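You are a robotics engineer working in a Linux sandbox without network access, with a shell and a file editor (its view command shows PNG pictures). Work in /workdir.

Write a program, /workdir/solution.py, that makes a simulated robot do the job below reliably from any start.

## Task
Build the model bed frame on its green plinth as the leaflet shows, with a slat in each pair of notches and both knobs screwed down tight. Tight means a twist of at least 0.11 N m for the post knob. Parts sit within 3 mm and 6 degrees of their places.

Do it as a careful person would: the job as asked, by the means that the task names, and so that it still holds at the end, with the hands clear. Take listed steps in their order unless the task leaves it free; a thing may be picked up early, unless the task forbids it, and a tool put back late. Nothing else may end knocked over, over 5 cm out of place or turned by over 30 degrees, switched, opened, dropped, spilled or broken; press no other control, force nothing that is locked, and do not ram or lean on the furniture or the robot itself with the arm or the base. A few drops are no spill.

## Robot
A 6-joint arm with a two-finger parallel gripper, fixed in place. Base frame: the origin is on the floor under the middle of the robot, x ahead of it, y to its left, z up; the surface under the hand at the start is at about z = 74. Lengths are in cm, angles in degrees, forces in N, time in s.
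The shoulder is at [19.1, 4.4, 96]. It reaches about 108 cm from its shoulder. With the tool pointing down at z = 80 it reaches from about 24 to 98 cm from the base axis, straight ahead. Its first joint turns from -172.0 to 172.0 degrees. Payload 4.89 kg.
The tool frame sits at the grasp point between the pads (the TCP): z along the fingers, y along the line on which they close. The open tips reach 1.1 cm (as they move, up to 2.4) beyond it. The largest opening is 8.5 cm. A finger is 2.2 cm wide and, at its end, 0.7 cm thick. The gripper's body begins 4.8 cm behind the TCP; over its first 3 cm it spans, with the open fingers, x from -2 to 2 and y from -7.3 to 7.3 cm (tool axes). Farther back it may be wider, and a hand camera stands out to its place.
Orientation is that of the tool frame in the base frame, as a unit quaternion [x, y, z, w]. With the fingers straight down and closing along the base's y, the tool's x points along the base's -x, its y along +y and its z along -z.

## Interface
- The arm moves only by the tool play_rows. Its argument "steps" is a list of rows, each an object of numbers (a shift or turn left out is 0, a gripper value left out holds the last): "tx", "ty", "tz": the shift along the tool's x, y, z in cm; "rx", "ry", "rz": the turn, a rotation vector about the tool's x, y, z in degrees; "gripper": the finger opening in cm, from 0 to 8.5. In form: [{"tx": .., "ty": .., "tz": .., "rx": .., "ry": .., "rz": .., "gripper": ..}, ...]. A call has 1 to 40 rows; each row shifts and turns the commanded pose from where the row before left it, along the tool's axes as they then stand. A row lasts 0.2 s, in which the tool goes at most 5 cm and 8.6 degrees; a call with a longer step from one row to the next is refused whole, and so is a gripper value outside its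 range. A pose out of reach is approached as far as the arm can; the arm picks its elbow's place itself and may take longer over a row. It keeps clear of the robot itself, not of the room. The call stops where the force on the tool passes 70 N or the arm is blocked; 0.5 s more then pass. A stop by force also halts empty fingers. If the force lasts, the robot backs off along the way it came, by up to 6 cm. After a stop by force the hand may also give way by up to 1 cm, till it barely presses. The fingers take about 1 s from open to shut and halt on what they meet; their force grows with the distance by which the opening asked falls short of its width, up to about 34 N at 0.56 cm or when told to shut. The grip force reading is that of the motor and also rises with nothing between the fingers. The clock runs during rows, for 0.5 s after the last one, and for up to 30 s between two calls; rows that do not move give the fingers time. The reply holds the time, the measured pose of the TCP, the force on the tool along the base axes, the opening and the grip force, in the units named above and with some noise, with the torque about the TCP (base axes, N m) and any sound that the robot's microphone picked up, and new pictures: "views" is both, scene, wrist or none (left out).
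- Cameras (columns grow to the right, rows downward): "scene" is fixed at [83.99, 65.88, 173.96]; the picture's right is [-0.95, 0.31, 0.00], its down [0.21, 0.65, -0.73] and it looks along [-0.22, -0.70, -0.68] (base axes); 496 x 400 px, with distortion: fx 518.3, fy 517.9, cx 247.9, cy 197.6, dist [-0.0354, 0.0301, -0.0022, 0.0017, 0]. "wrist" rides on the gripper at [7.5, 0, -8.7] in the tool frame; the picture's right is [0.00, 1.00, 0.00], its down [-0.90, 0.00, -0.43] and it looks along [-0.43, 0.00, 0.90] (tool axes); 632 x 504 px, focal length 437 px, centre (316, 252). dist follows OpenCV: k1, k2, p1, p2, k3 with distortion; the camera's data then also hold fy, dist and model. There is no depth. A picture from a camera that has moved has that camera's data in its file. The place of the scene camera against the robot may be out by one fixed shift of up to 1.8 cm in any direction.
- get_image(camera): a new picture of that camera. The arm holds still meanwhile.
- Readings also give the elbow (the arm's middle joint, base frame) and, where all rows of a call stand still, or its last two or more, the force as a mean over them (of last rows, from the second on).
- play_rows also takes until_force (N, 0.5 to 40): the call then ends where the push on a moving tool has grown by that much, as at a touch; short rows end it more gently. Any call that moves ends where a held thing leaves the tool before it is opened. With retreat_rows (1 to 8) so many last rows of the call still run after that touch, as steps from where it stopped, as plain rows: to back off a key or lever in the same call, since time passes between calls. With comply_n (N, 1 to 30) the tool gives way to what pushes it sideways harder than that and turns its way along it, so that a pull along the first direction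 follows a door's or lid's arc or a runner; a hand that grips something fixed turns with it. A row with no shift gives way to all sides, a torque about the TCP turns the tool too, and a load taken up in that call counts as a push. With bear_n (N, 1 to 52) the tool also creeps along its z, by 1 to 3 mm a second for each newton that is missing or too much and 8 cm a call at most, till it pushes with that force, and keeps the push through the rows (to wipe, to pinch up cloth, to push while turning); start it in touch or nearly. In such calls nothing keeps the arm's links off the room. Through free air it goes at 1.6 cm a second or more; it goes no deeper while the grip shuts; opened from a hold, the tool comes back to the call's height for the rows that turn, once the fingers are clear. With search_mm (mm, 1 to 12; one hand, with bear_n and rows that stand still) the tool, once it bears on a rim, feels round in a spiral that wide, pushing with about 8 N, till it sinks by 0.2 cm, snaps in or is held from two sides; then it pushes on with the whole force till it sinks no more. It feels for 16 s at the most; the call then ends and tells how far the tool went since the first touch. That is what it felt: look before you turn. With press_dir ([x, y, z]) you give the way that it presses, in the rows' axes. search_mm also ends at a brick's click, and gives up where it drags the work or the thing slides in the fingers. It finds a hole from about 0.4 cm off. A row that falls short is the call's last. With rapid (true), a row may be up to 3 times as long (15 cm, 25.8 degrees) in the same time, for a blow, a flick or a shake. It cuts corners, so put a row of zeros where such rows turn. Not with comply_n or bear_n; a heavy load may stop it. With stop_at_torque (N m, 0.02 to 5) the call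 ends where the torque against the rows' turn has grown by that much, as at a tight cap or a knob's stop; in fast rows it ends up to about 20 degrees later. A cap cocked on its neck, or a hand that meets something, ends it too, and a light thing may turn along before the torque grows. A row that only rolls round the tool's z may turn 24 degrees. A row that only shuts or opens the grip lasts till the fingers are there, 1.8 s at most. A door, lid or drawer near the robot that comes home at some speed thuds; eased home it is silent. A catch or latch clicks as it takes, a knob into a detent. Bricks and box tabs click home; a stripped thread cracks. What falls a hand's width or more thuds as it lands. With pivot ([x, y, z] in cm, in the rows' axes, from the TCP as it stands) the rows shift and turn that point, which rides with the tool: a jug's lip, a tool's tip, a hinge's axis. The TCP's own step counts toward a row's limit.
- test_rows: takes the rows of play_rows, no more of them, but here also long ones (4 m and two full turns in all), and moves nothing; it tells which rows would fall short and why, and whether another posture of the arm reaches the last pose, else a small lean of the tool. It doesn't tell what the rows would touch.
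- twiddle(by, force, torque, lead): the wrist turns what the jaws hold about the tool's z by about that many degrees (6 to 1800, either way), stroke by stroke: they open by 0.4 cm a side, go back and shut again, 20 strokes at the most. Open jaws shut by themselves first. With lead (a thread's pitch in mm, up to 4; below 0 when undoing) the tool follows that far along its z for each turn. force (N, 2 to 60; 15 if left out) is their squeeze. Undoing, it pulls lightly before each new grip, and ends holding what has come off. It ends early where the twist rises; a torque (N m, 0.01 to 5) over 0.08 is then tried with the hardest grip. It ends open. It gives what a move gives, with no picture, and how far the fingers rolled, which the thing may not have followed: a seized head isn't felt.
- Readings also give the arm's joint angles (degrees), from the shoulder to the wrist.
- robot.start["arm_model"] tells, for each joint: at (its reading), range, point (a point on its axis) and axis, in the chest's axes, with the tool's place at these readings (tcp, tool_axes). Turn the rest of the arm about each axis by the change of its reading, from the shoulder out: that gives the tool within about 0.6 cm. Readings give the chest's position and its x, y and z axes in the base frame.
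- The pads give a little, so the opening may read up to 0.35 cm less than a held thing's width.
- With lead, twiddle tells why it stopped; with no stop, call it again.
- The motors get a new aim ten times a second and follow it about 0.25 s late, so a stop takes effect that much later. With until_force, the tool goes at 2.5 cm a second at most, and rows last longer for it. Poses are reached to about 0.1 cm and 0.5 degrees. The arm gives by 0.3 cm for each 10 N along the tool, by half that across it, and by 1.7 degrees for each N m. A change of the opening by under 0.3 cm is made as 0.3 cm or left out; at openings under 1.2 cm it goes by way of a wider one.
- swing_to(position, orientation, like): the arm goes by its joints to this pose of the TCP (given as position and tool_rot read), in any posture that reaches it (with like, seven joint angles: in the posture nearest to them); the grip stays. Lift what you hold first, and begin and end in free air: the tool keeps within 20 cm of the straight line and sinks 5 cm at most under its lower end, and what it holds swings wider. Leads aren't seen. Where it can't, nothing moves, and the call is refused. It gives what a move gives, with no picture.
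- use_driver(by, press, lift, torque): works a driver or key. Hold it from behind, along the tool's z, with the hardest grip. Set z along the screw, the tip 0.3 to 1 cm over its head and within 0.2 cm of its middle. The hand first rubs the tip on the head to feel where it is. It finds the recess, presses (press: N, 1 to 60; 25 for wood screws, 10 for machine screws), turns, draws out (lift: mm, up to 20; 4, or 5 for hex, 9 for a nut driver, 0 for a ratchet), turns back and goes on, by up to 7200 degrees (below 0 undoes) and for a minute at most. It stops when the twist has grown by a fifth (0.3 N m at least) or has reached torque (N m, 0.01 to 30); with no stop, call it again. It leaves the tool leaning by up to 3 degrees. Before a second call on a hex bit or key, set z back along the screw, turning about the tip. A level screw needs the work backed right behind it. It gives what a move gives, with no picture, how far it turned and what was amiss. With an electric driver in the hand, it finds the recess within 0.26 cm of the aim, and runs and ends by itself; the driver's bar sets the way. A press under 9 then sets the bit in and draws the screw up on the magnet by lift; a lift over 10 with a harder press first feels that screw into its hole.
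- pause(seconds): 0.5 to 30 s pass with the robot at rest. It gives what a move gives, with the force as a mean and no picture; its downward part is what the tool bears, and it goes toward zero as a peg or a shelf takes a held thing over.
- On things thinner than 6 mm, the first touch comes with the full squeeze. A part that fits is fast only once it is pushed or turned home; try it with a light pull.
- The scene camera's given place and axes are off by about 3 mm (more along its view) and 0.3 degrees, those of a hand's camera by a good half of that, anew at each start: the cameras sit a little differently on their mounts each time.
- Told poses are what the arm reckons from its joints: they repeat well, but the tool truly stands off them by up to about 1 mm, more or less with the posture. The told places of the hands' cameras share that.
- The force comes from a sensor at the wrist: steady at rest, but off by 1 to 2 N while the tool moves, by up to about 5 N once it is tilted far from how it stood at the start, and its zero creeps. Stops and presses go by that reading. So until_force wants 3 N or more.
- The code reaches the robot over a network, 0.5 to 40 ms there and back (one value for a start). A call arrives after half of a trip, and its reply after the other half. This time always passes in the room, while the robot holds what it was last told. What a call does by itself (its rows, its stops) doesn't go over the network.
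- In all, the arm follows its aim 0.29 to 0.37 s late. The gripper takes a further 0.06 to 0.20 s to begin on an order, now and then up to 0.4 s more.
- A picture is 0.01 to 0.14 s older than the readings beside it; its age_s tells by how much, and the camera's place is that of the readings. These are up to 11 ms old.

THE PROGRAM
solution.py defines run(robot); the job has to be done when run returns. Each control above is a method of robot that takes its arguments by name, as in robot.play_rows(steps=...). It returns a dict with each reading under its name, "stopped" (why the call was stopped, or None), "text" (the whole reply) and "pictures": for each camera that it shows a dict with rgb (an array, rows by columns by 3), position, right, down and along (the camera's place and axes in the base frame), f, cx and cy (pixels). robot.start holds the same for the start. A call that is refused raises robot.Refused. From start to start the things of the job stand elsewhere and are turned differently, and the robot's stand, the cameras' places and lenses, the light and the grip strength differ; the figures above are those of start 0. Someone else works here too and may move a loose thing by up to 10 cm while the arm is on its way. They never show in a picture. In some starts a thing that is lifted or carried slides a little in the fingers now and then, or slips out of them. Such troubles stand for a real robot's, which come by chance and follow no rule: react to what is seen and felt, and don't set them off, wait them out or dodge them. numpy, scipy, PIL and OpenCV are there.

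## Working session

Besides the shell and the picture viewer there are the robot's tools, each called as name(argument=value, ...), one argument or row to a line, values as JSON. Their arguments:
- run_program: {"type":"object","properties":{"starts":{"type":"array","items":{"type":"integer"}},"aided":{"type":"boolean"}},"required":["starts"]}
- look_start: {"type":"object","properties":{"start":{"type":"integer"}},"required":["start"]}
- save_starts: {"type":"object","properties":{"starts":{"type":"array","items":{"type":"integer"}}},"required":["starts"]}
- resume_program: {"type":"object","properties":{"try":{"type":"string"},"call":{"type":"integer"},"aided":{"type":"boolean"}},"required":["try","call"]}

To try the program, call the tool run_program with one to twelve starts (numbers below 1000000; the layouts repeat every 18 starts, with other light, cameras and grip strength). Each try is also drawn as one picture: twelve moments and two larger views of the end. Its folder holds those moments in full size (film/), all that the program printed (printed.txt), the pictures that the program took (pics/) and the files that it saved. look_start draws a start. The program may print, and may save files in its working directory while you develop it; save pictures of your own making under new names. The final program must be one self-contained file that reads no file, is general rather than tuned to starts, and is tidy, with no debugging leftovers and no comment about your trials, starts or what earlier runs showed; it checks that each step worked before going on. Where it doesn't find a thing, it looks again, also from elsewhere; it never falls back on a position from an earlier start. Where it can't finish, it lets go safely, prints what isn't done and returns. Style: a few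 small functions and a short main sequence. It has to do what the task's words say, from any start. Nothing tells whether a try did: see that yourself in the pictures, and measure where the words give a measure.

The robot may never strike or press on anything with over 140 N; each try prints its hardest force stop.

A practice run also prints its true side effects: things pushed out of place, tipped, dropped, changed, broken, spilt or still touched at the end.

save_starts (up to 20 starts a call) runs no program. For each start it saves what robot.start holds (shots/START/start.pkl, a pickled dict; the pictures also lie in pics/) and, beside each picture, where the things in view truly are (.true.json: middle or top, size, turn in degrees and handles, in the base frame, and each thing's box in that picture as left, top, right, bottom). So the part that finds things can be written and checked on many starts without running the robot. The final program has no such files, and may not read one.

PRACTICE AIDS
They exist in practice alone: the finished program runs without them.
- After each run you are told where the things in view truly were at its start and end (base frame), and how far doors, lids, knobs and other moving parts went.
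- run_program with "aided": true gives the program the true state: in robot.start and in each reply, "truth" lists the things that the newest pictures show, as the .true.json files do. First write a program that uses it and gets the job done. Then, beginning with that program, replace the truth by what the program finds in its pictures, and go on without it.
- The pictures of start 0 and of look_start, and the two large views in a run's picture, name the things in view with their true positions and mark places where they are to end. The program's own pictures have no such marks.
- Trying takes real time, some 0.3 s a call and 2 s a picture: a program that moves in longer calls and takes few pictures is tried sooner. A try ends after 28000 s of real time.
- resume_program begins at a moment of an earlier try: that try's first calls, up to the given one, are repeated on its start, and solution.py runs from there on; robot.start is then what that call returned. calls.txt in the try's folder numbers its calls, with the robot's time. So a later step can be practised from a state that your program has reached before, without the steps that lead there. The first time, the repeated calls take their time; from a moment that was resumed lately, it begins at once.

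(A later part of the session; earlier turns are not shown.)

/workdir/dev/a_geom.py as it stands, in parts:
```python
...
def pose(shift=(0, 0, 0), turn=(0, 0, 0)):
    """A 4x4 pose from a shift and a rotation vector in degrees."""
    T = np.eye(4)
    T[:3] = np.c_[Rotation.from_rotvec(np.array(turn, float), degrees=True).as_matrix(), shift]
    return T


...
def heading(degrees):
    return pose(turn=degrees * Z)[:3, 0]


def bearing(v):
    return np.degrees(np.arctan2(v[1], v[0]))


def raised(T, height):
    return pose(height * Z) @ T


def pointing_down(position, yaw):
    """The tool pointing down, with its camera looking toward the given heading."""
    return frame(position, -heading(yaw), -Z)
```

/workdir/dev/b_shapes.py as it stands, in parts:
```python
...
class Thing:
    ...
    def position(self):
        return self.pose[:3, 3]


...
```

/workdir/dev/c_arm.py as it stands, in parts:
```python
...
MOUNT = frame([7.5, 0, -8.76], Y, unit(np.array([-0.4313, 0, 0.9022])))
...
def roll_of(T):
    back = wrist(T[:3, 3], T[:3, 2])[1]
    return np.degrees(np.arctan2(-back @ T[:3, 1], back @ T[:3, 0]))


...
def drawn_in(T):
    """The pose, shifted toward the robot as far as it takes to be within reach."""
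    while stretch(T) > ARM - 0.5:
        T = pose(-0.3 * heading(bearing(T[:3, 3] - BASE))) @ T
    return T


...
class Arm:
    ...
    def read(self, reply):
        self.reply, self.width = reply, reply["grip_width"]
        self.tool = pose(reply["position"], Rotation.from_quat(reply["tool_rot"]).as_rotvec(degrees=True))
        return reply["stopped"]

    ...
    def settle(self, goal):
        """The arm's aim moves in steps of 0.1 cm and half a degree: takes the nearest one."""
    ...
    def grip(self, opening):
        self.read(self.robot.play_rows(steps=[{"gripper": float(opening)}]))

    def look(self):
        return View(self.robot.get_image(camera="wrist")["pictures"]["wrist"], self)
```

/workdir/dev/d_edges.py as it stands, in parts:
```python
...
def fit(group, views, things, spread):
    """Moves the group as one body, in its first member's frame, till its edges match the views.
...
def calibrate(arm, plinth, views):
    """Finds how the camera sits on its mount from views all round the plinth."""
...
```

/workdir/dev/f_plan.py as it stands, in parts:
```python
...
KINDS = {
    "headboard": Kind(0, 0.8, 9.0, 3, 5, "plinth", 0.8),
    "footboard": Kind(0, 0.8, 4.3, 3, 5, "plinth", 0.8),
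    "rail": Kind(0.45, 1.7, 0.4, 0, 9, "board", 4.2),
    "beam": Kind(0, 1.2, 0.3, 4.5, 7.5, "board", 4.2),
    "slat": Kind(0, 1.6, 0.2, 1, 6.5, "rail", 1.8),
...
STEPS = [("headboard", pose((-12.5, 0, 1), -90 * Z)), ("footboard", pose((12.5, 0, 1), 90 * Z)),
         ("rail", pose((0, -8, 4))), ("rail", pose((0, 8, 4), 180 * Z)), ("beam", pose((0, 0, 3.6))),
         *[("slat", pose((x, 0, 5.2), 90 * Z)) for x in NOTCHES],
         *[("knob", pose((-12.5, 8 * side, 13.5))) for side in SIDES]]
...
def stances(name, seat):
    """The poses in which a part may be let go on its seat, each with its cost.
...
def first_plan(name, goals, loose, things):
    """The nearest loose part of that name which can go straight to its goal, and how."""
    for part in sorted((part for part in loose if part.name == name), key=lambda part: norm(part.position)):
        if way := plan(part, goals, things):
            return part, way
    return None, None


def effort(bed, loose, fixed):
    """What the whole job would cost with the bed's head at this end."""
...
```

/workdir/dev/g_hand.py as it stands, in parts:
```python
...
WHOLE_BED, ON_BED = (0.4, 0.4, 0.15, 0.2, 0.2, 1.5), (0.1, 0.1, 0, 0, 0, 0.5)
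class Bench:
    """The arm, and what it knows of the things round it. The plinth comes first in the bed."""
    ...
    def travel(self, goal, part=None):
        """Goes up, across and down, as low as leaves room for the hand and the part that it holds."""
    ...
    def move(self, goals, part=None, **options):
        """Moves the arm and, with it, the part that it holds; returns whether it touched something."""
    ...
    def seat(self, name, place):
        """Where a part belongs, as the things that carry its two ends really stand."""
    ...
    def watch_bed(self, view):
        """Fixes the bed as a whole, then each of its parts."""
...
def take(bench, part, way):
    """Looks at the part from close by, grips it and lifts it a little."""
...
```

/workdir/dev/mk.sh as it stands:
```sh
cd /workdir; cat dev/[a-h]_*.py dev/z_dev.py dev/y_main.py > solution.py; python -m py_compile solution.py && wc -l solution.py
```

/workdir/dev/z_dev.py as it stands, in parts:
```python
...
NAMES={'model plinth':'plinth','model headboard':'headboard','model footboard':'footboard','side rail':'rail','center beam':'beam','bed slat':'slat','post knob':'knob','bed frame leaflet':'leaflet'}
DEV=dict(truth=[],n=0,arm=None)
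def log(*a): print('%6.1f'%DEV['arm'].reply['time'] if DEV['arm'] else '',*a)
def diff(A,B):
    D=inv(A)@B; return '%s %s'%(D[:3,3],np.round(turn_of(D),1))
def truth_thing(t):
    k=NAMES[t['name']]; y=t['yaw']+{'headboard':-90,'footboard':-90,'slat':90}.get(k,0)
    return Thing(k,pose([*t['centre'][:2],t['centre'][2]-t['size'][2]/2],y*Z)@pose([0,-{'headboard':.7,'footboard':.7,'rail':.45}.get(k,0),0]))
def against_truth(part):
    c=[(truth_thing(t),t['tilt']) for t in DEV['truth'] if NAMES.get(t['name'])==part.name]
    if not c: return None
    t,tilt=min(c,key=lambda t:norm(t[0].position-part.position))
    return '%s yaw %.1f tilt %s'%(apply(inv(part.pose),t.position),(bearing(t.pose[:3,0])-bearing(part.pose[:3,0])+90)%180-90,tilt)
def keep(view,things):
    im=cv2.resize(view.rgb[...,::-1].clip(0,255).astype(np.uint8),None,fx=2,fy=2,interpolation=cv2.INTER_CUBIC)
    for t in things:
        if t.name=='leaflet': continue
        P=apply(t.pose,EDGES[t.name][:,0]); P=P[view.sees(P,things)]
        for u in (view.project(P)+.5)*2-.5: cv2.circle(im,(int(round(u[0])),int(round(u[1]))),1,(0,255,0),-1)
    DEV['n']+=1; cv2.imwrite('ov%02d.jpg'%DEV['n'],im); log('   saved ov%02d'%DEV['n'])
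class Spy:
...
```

```bash
cd /workdir; cat > dev/y_main.py <<'E'

def dev_setup(robot,calib=True):
    bench=Bench(Spy(robot)); arm=DEV['arm']=bench.arm
    seen={}
    def note():
        for t in DEV['truth']:
            if t['name'] in NAMES: seen[t['name'],tuple(t['centre'])]=truth_thing(t)
    arm.move(drawn_in(raised(arm.tool,112-arm.tool[2,3])))
    arm.robot.get_image(camera='scene'); note()
    c=[t for t in seen.values() if t.name=='plinth'][0].position; az=bearing(c)
    arm.move(pointing_down(66*heading(az+20)+115*Z,az+20)); arm.look(); note()
    views=[]
    for d,h in ((135,100),(45,98),(-45,100),(-135,98)):
        arm.move(pointing_down(np.r_[c[:2],h],az+d-10)); views.append(arm.look()); note()
    things=list(seen.values())
    plinth=[t for t in things if t.name=='plinth'][0]
    bench.bed=[plinth]; bench.loose=[t for t in things if t.name in KINDS]; bench.fixed=[t for t in things if t.name=='leaflet']
    q=calibrate(arm,plinth,views)
    log(len(bench.loose),len(bench.fixed),'calib %.2f'%q,diff(MOUNT,arm.mount))
    head=[t for t in things if t.name=='headboard'][0]
    todo=[]
    if head.position[2]>74.6:
        plinth.pose=min((plinth.pose@pose(turn=y*Z) for y in (0,180)),key=lambda b:norm((b@STEPS[0][1])[:3,3]-head.position))
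    else:
        plinth.pose=min((plinth.pose@pose(turn=y*Z) for y in (0,180)),key=lambda b:effort(b,bench.loose,bench.fixed+[plinth]))
    for name,place in STEPS:
        there=[t for t in bench.loose if t.name==name and norm(t.position-(plinth.pose@place)[:3,3])<.6]
        if there:
            t=there[0]; t.pose,t.place=plinth.pose@place,place; bench.loose.remove(t); bench.bed.append(t); fit([t],views,bench.things,ON_BED)
        else: todo.append((name,place))
    return bench,todo

def knobs(robot):
    robot.get_image(camera='scene')
    log([(t['centre'],t['yaw'],t['tilt']) for t in DEV['truth'] if 'knob' in t['name']])

def run(robot):
    bench,todo=dev_setup(robot); arm=bench.arm; robot=arm.robot
    for k,(name,place) in enumerate(todo):
        part,way=first_plan(name,stances(name,bench.seat(name,place)),bench.loose,bench.things)
        log(name,'cost %.1f'%way.cost)
        take(bench,part,way)
        aside = pose(0.8 * bench.bed[0].pose[:3, 0] + 2.1 * Z)
        bench.travel(aside @ way.goal @ inv(part.pose) @ arm.tool, part)
        view=arm.look(); before=part.pose
        q = fit([part], [view], bench.things, (.5,.15,.4,0,3,0))
        log('   held q%.2f' % q, diff(before, part.pose), 'truth', against_truth(part))
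        bench.watch_bed(view); keep(view,bench.things)
        goal=way.goal.copy(); goal[:3,3]=bench.seat(name,place)[:3,3]; grip=inv(arm.tool)@part.pose
        bench.move([raised(goal,1.5)@inv(grip)],part,step=1); arm.settle(raised(goal,1.5)@inv(grip)); part.pose=arm.tool@grip
        log('lined',diff(goal,part.pose))
        bench.move([raised(arm.tool,-1.7)],part,step=.1,until_force=4)
        log('down',diff(goal,part.pose)); knobs(robot); keep(arm.look(),bench.things)
        for n in range(5):
            arm.read(robot.twiddle(by=360,force=15,torque=.14,lead=1.0 if k==0 else 1.5))
            log(arm.reply['text'] if n==0 else arm.reply['text'].split('chest axes')[1][60:],arm.tool[:3,3],roll_of(arm.tool),arm.width,[x for x in arm.reply if x not in('text',)] if n==0 else ''); knobs(robot)
        bench.move([raised(arm.tool,8)],step=2); keep(arm.look(),bench.things)
        bench.loose.remove(part); part.pose=goal; part.place=place; bench.bed.append(part)
E
sh dev/mk.sh
```

```text
728 solution.py
```

resume_program(
  try="013_start0",
  call=183,
  aided=true,
)

```text
start 0: the program ran to its end; ended at 753 s after 66 calls; force stops 0; side effects: none; picture: runs/014_start0/film.png
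truly, at the start (base frame, cm): model plinth middle [60.9, -37.0, 74.9], turned -49.0 degrees; model headboard middle [91.2, -9.8, 80.8], turned -128.0 degrees; model footboard middle [39.0, -41.1, 77.6], turned -121.0 degrees; side rail middle [78.0, -22.6, 75.5], turned 137.0 degrees; side rail middle [82.9, -18.3, 75.5], turned 126.0 degrees; center beam middle [48.4, -22.1, 74.8], turned -139.0 degrees; bed slat middle [23.8, -42.6, 74.4], turned 92.0 degrees; bed slat middle [27.2, -66.6, 74.4], turned -138.0 degrees; bed slat middle [38.3, -23.6, 74.4], turned -45.0 degrees; bed slat middle [51.6, -56.6, 74.4], turned 63.0 degrees; bed slat middle [39.3, -69.2, 74.4], turned -138.0 degrees; bed slat middle [29.8, -53.1, 74.4], turned -30.0 degrees; post knob middle [71.5, 1.5, 75.4], turned 132.0 degrees; post knob middle [80.2, 0.0, 75.4], turned -129.0 degrees
truly, at the end (base frame, cm): model plinth middle [60.9, -37.0, 74.9], turned -49.0 degrees; model headboard middle [68.6, -45.9, 81.8], turned 131.0 degrees; model footboard middle [53.2, -28.1, 78.6], turned -49.0 degrees; side rail middle [66.6, -32.1, 79.5], turned 131.0 degrees; side rail middle [55.2, -41.9, 79.5], turned -49.0 degrees; center beam middle [61.0, -37.0, 78.4], turned 131.0 degrees; bed slat middle [64.3, -40.9, 79.6], turned 131.0 degrees; bed slat middle [59.8, -35.7, 79.6], turned 131.0 degrees; bed slat middle [66.5, -43.4, 79.6], turned 130.0 degrees; bed slat middle [57.6, -33.1, 79.6], turned -49.0 degrees; bed slat middle [55.4, -30.5, 79.6], turned 131.0 degrees; bed slat middle [62.0, -38.3, 79.6], turned -50.0 degrees; post knob middle [75.1, -41.2, 89.1], turned 131.0 degrees; post knob middle [63.0, -51.7, 89.1], turned -156.0 degrees; bed frame leaflet middle [78.8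, -61.2, 87.3], turned -129.0 degrees
9.1    part q0.88 [-0.11 -0.08 -0.04] [ 0.  0. -0.] truth [0.11 0.08 0.04] yaw 0.0 tilt 0
 592.8    move [80.17  0.1  77.28] F [0.1, -0.4, -0.4] w 3.76 
 595.4    grip 2.48 33.8 [0.0, -0.3, 0.5] [-0.05  0.    0.01] [-0.  -0.3 -0.2]
 596.5    move [80.14  0.12 79.2 ] F [-0.1, 0.0, -1.5] w 2.48 
 601.6    move [ 62.72 -51.05  92.63] F [-0.1, 0.1, -0.8] w 2.44 
 601.6    held q0.83 [ 0.   -0.1  -0.08] [-0.   1.3 -0. ] truth [0.09 0.13 0.18] yaw -9.9 tilt 0
 601.6    bed q0.78 [0.05 0.03 0.07] [-0.1 -0.2 -0.4]
 601.6    saved ov04
 602.9    move [ 63.02 -51.52  92.19] F [0.1, 0.4, -1.2] w 2.44 
 604.5 lined [-0.09  0.04  1.46] [ 0.   0.1 -0.1]
 607.8    move [ 63.   -51.54  91.29] F [0.1, -0.3, -0.3] w 2.44 stopped in row 14: the force on the tool changed by as much as was asked; the commanded pose now lies on the row's line, as far along as the tool got
 607.8 down [-0.01 -0.04  0.59] [ 0.   0.1 -0.1]
 607.8 [([75.1, -41.2, 89.1], 131.0, 0), ([63.0, -51.6, 89.6], -150.0, 0)]
 607.8    saved ov05
 636.4 time: 636.4
position: [63.01, -51.52, 91.22]
tool_rot: [0.937, 0.349, -0.011, -0.002]
wrist_force: [0.2, 0.3, -0.6]
mean force: [0.21, 0.14, -0.68]
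ft_torque: [-0.05, 0.04, 0.01]
grip_width: 3.6
finger_force: 0.1
joint angles: [-51.8, 42.3, 0.0, 65.3, 107.1, 91.2, 87.3]
elbow: [24.28, -22.1, 127.39]
chest position: [0.01, 0.0, 95.99]
chest axes: [[1.0, 0.0, 0.0], [0.0, 1.0, 0.0], [0.0, 0.0, 1.0]]
fingers rolled: 360.0
strokes: 3 [ 63.01 -51.52  91.22] 87.36285011375176 3.6 ['stopped', 'time', 'position', 'tool_rot', 'wrist_force', 'mean force', 'ft_torque', 'grip_width', 'finger_force', 'joint angles', 'elbow', 'chest position', 'chest axes', 'fingers rolled', 'strokes', 'truth', 'pictures']
 636.4 [([75.2, -41.2, 89.1], 131.0, 0), ([63.0, -51.7, 89.5], -152.0, 0)]
 665.8 s rolled: 360.0
strokes: 3 [ 63.01 -51.54  91.17] 87.64280295900873 3.6 
 665.8 [([75.1, -41.3, 89.1], 131.0, 0), ([63.0, -51.7, 89.4], -154.0, 0)]
 694.5 s rolled: 360.0
strokes: 3 [ 62.97 -51.51  91.17] 87.97255346183366 3.6 
 694.5 [([75.1, -41.3, 89.1], 131.0, 0), ([63.0, -51.7, 89.3], -155.0, 0)]
 722.8 s rolled: 360.0
strokes: 3 [ 62.93 -51.55  91.14] 87.95769589253965 3.64 
 722.8 [([75.1, -41.3, 89.1], 131.0, 0), ([63.0, -51.7, 89.2], -155.0, 0)]
 751.5 s rolled: 360.0
strokes: 3 [ 63.06 -51.67  91.05] 88.09055288426131 3.64 
 751.5 [([75.1, -41.2, 89.1], 131.0, 0), ([63.0, -51.7, 89.1], -156.0, 0)]
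 753.1    move [ 63.03 -51.61  98.99] F [0.3, -0.2, -0.7] w 3.64 
 753.1    saved ov06
```

```bash
cd /workdir; grep -v "^[a-z_ ]*: " runs/014_start0/printed.txt | head -32 | cut -c1-200; python - <<'E'
import cv2,numpy as np
ims=[cv2.imread(f'runs/014_start0/ov0{k}.jpg') for k in (1,2,3,6)]
ims=[cv2.resize(i,None,fx=.7,fy=.7,interpolation=cv2.INTER_AREA) for i in ims]
cv2.imwrite('tmp/a.png',np.vstack([np.hstack(ims[:2]),np.hstack(ims[2:])]))
E
```

```text
 415.2 13 1 calib 0.49 [-0.14 -0.23  0.16] [ 0. -0. -0.]
 415.2 knob cost 0.0
 421.8    move [71.7   1.47 84.21] F [0.3, 0.5, -0.1] w 3.6 
 421.8    part q0.90 [ 0.08 -0.06 -0.04] [-0.  0.  0.] truth [-0.08  0.06  0.04] yaw -0.0 tilt 0
 425.7    move [71.43  1.58 77.32] F [0.2, 0.0, 0.3] w 3.6 
 428.6    grip 2.48 34.1 [-0.4, -0.1, 0.5] [ 0.08  0.02 -0.02] [-0.1 -0.3 -0.1]
 429.6    move [71.46  1.67 79.22] F [0.0, 0.5, -0.7] w 2.48 
 434.1    move [ 74.85 -40.86  92.8 ] F [0.2, 0.1, -0.4] w 2.48 
 434.1    held q0.84 [ 0.1   0.01 -0.06] [-0.  -0.1  0. ] truth [-0.11  0.12  0.11] yaw 0.0 tilt 0
 434.1    bed q0.74 [ 0.07 -0.11 -0.21] [0.1 0.1 0.7]
 434.1    saved ov01
 435.4    move [ 75.4  -41.01  92.11] F [0.2, 0.7, -0.6] w 2.48 
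 436.3 lined [-0.02  0.01  1.54] [-0.1 -0.1  0.2]
 439.6    move [ 75.32 -41.16  91.33] F [-0.2, 0.4, 0.1] w 2.48 stopped in row 14: the force on the tool changed by as much as was asked; the commanded pose now lies on the row's line, as far along as
 439.6 down [0.   0.09 0.67] [ 0.  -0.1  0.2]
 439.6 [([75.2, -41.3, 89.6], 130.0, 0), ([80.2, 0.0, 75.4], -129.0, 0)]
 439.6    saved ov02
 467.9 time: 467.9
 467.9 [([75.1, -41.2, 89.5], 131.0, 0), ([80.2, 0.0, 75.4], -129.0, 0)]
 496.6 s rolled: 360.0
 496.6 [([75.1, -41.2, 89.4], 131.0, 0), ([80.2, 0.0, 75.4], -129.0, 0)]
 524.9 s rolled: 360.0
 524.9 [([75.2, -41.3, 89.3], 132.0, 0), ([80.2, 0.0, 75.4], -129.0, 0)]
 553.3 s rolled: 360.0
 553.3 [([75.1, -41.3, 89.2], 131.0, 0), ([80.2, 0.0, 75.4], -129.0, 0)]
 582.1 s rolled: 360.0
 582.1 [([75.1, -41.3, 89.1], 131.0, 0), ([80.2, 0.0, 75.4], -129.0, 0)]
 583.8    move [ 75.06 -41.25  98.9 ] F [0.2, -0.1, -0.7] w 3.76 
 583.8    saved ov03
 583.8 knob cost 0.0
 589.1    move [80.19 -0.02 84.15] F [0.3, 0.0, -0.3] w 3.76 
 589.1    part q0.88 [-0.11 -0.08 -0.04] [ 0.  0. -0.] truth [0.11 0.08 0.04] yaw 0.0 tilt 0
```

View /workdir/tmp/a.png

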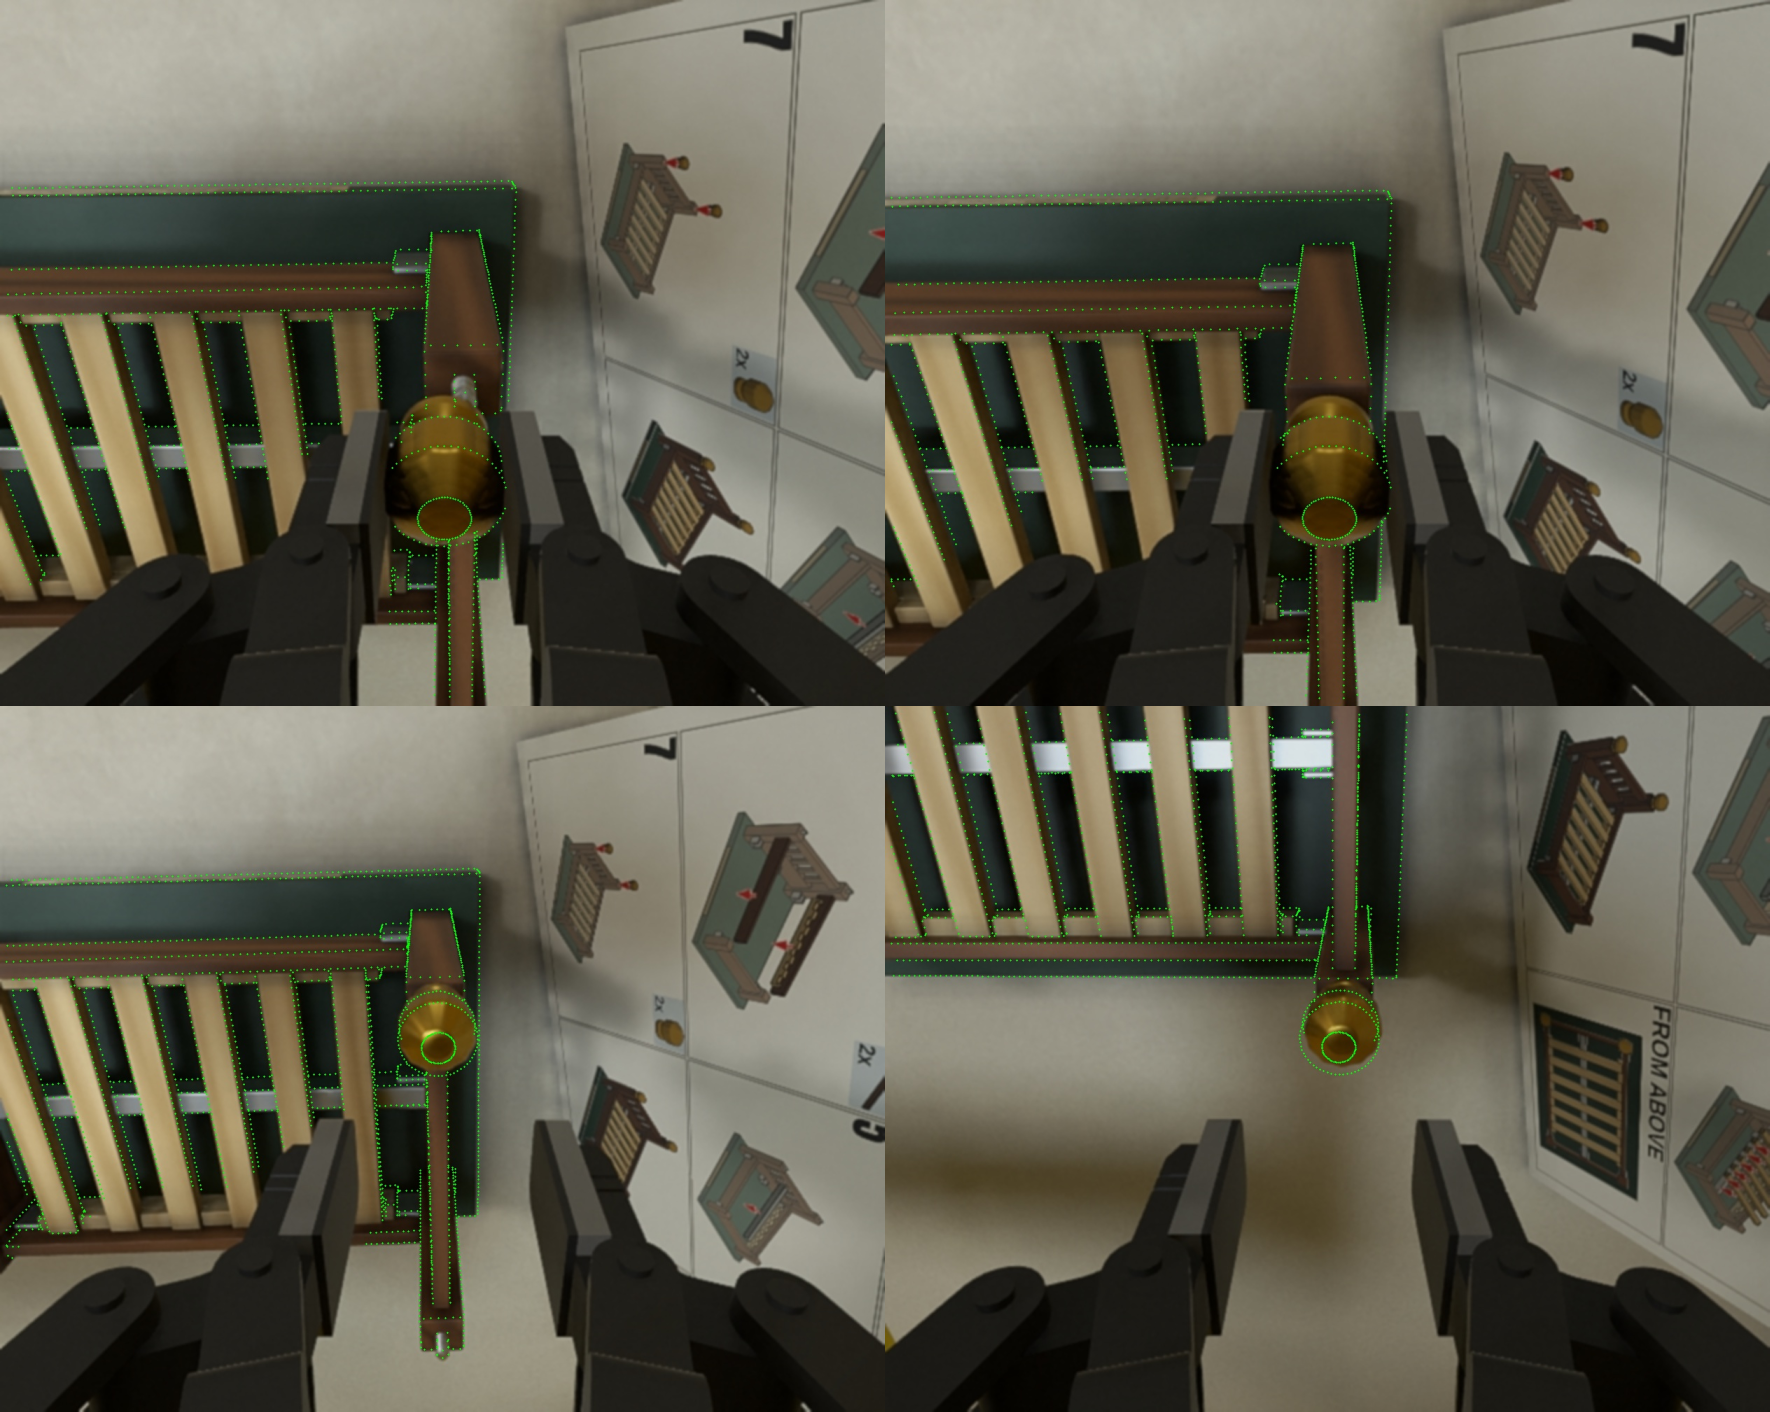

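```bash
cd /workdir; tail -4 runs/014_start0/calls.txt; cp dev/y_main.py tmp/y_knob1.py; python - <<'E'
s=open('dev/y_main.py').read()
s=s[:s.index('def run(robot)')]+'''def run(robot):
    bench=Bench(Spy(robot)); arm=DEV['arm']=bench.arm; robot=arm.robot
    arm.move(raised(arm.tool,-8.2),step=.5,until_force=5)
    for n,tq in enumerate((.14,.14,.2)):
        arm.read(robot.twiddle(by=1800 if n==0 else 120,force=15,torque=tq,lead=1.0))
        log({k:v for k,v in arm.reply.items() if k not in ('text','truth','pictures','elbow','chest axes','chest position')}); knobs(robot)
    arm.grip(0)
    log(arm.reply['ft_torque'],arm.width)
    for k in range(8):
        arm.read(robot.play_rows(steps=[dict(rz=.5),{},{}])); log(arm.reply['ft_torque'],roll_of(arm.tool),arm.reply['wrist_force'])
    arm.grip(3.6); knobs(robot)
    bench.move([raised(arm.tool,8)],step=2)
'''
open('dev/y_main.py','w').write(s)
E
sh dev/mk.sh
```

```text
246 751.5 s twiddle
247 751.5 s get_image
248 753.1 s play_rows
249 753.1 s get_image
718 solution.py
```

resume_program(
  try="014_start0",
  call=248,
  aided=true,
)

```text
start 0: the program ran to its end; ended at 831 s after 19 calls; force stops 0; side effects: none; picture: runs/015_start0/film.png
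truly, at the start (base frame, cm): model plinth middle [60.9, -37.0, 74.9], turned -49.0 degrees; model headboard middle [91.2, -9.8, 80.8], turned -128.0 degrees; model footboard middle [39.0, -41.1, 77.6], turned -121.0 degrees; side rail middle [78.0, -22.6, 75.5], turned 137.0 degrees; side rail middle [82.9, -18.3, 75.5], turned 126.0 degrees; center beam middle [48.4, -22.1, 74.8], turned -139.0 degrees; bed slat middle [23.8, -42.6, 74.4], turned 92.0 degrees; bed slat middle [27.2, -66.6, 74.4], turned -138.0 degrees; bed slat middle [38.3, -23.6, 74.4], turned -45.0 degrees; bed slat middle [51.6, -56.6, 74.4], turned 63.0 degrees; bed slat middle [39.3, -69.2, 74.4], turned -138.0 degrees; bed slat middle [29.8, -53.1, 74.4], turned -30.0 degrees; post knob middle [71.5, 1.5, 75.4], turned 132.0 degrees; post knob middle [80.2, 0.0, 75.4], turned -129.0 degrees
truly, at the end (base frame, cm): model plinth middle [60.9, -37.0, 74.9], turned -49.0 degrees; model headboard middle [68.6, -45.9, 81.8], turned 130.0 degrees; model footboard middle [53.2, -28.0, 78.6], turned -49.0 degrees; side rail middle [66.6, -32.1, 79.5], turned 131.0 degrees; side rail middle [55.2, -41.9, 79.5], turned -49.0 degrees; center beam middle [60.9, -37.0, 78.4], turned 131.0 degrees; bed slat middle [64.3, -40.9, 79.6], turned 131.0 degrees; bed slat middle [59.8, -35.7, 79.6], turned 131.0 degrees; bed slat middle [66.5, -43.4, 79.6], turned 131.0 degrees; bed slat middle [57.6, -33.1, 79.6], turned -49.0 degrees; bed slat middle [55.4, -30.5, 79.6], turned 131.0 degrees; bed slat middle [62.0, -38.3, 79.6], turned -50.0 degrees; post knob middle [75.1, -41.3, 89.1], turned 131.0 degrees; post knob middle [63.0, -51.7, 89.0], turned -153.0 degrees; bed frame leaflet middle [78.8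, -61.2, 87.3], turned -129.0 degrees
 792.3 {'stopped': 'the twist at the wrist rose to the torque asked for', 'time': 792.3, 'position': [63.03, -51.62, 91.08], 'tool_rot': [0.589, 0.808, -0.005, -0.026], 'wrist_force': [-0.1, -0.3, -0.3], 'mean force': [0.01, -0.45, -0.24], 'ft_torque': [0.03, -0.02, -0.02], 'grip_width': 3.64, 'finger_force': 0.1, 'joint angles': [-51.8, 43.7, 0.0, 62.5, 103.5, 91.3, 20.5], 'fingers rolled': 340.0, 'strokes': 4}
 792.3 [([75.1, -41.2, 89.1], 131.0, 0), ([63.0, -51.7, 89.0], -146.0, 0)]
 804.7 {'stopped': 'the twist at the wrist rose to the torque asked for', 'time': 804.7, 'position': [63.03, -51.62, 91.09], 'tool_rot': [0.601, 0.799, -0.005, -0.024], 'wrist_force': [0.0, 0.1, -0.8], 'mean force': [0.07, -0.02, -0.76], 'ft_torque': [-0.01, 0.0, -0.05], 'grip_width': 3.72, 'finger_force': 0.1, 'joint angles': [-51.8, 43.6, 0.0, 62.8, 103.8, 91.2, 22.2], 'fingers rolled': 1.0, 'strokes': 2}
 804.7 [([75.1, -41.2, 89.1], 131.0, 0), ([63.0, -51.7, 89.0], -150.0, 0)]
 817.2 {'stopped': 'the twist at the wrist rose to the torque asked for', 'time': 817.2, 'position': [63.04, -51.63, 91.11], 'tool_rot': [0.64, 0.768, -0.005, -0.024], 'wrist_force': [0.1, -0.2, -0.5], 'mean force': [0.23, -0.34, -0.63], 'ft_torque': [0.03, 0.02, -0.03], 'grip_width': 3.64, 'finger_force': 0.0, 'joint angles': [-51.8, 43.7, 0.0, 62.7, 103.7, 91.1, 27.9], 'fingers rolled': 0.0, 'strokes': 2}
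 817.2 [([75.1, -41.2, 89.1], 131.0, 0), ([63.0, -51.7, 89.0], -152.0, 0)]
 818.6 [0.03, 0.07, -0.05] 2.44
 819.9 [0.03, 0.06, 0.0] 28.094069858424014 [0.4, -0.2, -0.7]
 821.1 [0.09, 0.12, 0.13] 28.344319086287076 [0.2, -0.3, -0.6]
 822.3 [0.1, 0.06, 0.34] 28.754565477786088 [-0.1, -0.3, -0.6]
 823.5 [0.1, -0.01, 0.38] 29.056498513382174 [-0.2, -0.4, -0.6]
 824.8 [0.13, -0.05, 0.41] 29.337122016172373 [-0.1, -0.4, -0.4]
 826.0 [0.1, 0.02, 0.41] 29.620556258170318 [-0.1, -0.6, -0.6]
 827.2 [0.09, -0.01, 0.45] 30.30625351116723 [0.0, -0.8, -0.5]
 828.5 [0.11, -0.03, 0.45] 30.628703245396373 [-0.6, -0.8, -0.8]
 829.5 [([75.1, -41.3, 89.1], 131.0, 0), ([63.0, -51.7, 89.0], -153.0, 0)]
 831.1    move [ 63.04 -51.57  99.11] F [0.0, 0.1, -1.1] w 3.64
```

```bash
cd /workdir; tail -2 runs/015_start0/calls.txt; python - <<'E'
s=open('dev/y_main.py').read()
s=s[:s.index('def run(robot)')]+'''def run(robot):
    bench=Bench(Spy(robot)); arm=DEV['arm']=bench.arm; robot=arm.robot
    T=pointing_down(np.array([75.15,-41.2,99]),-110)
    arm.move(T); arm.settle(T)
    arm.move(raised(arm.tool,-8.0),step=.5,until_force=5)
    arm.read(robot.twiddle(by=280,force=15,torque=.06,lead=1.0)); log(arm.reply['stopped'],arm.reply['fingers rolled'],roll_of(arm.tool)); knobs(robot)
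    arm.move(arm.tool@pose(turn=(-60-roll_of(arm.tool))*Z))
    arm.grip(0)
    def tq():
        v=[]
        for _ in range(4): arm.read(robot.play_rows(steps=[{}])); v.append(arm.reply['ft_torque'][2])
        return np.mean(v),np.std(v)
    log(tq(),arm.width)
    for k in range(60):
        arm.read(robot.play_rows(steps=[dict(rz=3 if k==0 or t<.1 else 1),{},{}])); t,sd=tq(); print('%.1f:%.2f'%(roll_of(arm.tool),t),end=' ')
        if 'sound' in arm.reply['text'] or 'heard' in arm.reply['text']: print(arm.reply['text'])
        if t>.25: break
    knobs(robot)
    for k in range(14):
        arm.read(robot.play_rows(steps=[dict(rz=-1 if k<8 else -3),{},{}])); t,sd=tq(); print('%.1f:%.2f'%(roll_of(arm.tool),t),end=' ')
    print(sd)
    arm.grip(3.6); knobs(robot)
    bench.move([raised(arm.tool,8)],step=2)
'''
open('dev/y_main.py','w').write(s)
E
sh dev/mk.sh
```

```text
266 829.5 s get_image
267 831.1 s play_rows
729 solution.py
```

resume_program(
  try="015_start0",
  call=267,
  aided=true,
)

```text
start 0: the program ran to its end; ended at 1119 s after 281 calls; force stops 0; side effects: none; picture: runs/016_start0/film.png
truly, at the start (base frame, cm): model plinth middle [60.9, -37.0, 74.9], turned -49.0 degrees; model headboard middle [91.2, -9.8, 80.8], turned -128.0 degrees; model footboard middle [39.0, -41.1, 77.6], turned -121.0 degrees; side rail middle [78.0, -22.6, 75.5], turned 137.0 degrees; side rail middle [82.9, -18.3, 75.5], turned 126.0 degrees; center beam middle [48.4, -22.1, 74.8], turned -139.0 degrees; bed slat middle [23.8, -42.6, 74.4], turned 92.0 degrees; bed slat middle [27.2, -66.6, 74.4], turned -138.0 degrees; bed slat middle [38.3, -23.6, 74.4], turned -45.0 degrees; bed slat middle [51.6, -56.6, 74.4], turned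 63.0 degrees; bed slat middle [39.3, -69.2, 74.4], turned -138.0 degrees; bed slat middle [29.8, -53.1, 74.4], turned -30.0 degrees; post knob middle [71.5, 1.5, 75.4], turned 132.0 degrees; post knob middle [80.2, 0.0, 75.4], turned -129.0 degrees
truly, at the end (base frame, cm): model plinth middle [60.9, -37.0, 74.9], turned -49.0 degrees; model headboard middle [68.6, -45.9, 81.8], turned 131.0 degrees; model footboard middle [53.2, -28.0, 78.6], turned -49.0 degrees; side rail middle [66.6, -32.1, 79.5], turned 131.0 degrees; side rail middle [55.3, -41.9, 79.5], turned -49.0 degrees; center beam middle [61.0, -37.0, 78.4], turned 131.0 degrees; bed slat middle [64.3, -40.9, 79.6], turned 131.0 degrees; bed slat middle [59.8, -35.7, 79.6], turned 131.0 degrees; bed slat middle [66.5, -43.5, 79.6], turned 131.0 degrees; bed slat middle [57.6, -33.1, 79.6], turned -49.0 degrees; bed slat middle [55.4, -30.5, 79.6], turned 131.0 degrees; bed slat middle [62.0, -38.3, 79.6], turned -49.0 degrees; post knob middle [75.1, -41.2, 89.0], turned 154.0 degrees; post knob middle [63.0, -51.7, 89.0], turned -153.0 degrees; bed frame leaflet middle [78.8, -61.2, 87.3], turned -129.0 degrees
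 867.4 None 280.0 -10.341564482874077
 867.4 [([75.2, -41.3, 89.0], -149.0, 0), ([63.0, -51.7, 89.0], -153.0, 0)]
 874.5 (np.float64(-0.0275), np.float64(0.004330127018922192)) 2.44
-57.5:-0.03 -54.2:-0.03 -51.3:-0.02 -48.2:-0.02 -45.3:-0.02 -42.2:-0.01 -39.2:-0.02 -36.3:-0.02 -33.4:0.01 -30.2:-0.02 -27.3:-0.01 -24.1:-0.03 -21.4:-0.03 -18.1:-0.03 -15.2:-0.03 -12.2:-0.01 -8.9:-0.01 -6.3:-0.01 -3.2:-0.00 -0.5:0.02 2.6:0.06 5.5:0.06 8.5:0.10 9.4:0.09 12.7:0.11 13.5:0.13 14.5:0.12 15.4:0.16 16.9:0.13 17.5:0.15 18.4:0.17 19.7:0.14 20.5:0.17 21.4:0.17 22.4:0.15 23.6:0.17 24.3:0.22 25.3:0.24 26.3:0.29 1051.8 [([75.2, -41.3, 89.0], 130.0, 0), ([63.0, -51.7, 89.0], -153.0, 0)]
25.8:-0.07 25.0:-0.16 24.2:-0.20 23.0:-0.19 22.2:-0.20 20.8:-0.18 20.1:-0.19 19.0:-0.20 16.1:-0.21 13.1:-0.18 10.0:-0.12 7.0:-0.10 4.1:-0.09 0.9:-0.08 0.0043301270189221915
1117.3 [([75.1, -41.2, 89.0], 154.0, 0), ([63.0, -51.7, 89.0], -153.0, 0)]
1118.9    move [ 75.14 -41.3   98.8 ] F [-0.1, -0.1, -0.9] w 3.6
```

```bash
cd /workdir; python - <<'E'
import cv2,numpy as np
ims=[cv2.imread(f'runs/013_start3/ov0{k}.jpg')[:800,330:930] for k in (1,3,5)]
cv2.imwrite('tmp/a.png',np.hstack(ims))
E
```

```text
(no output)
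```

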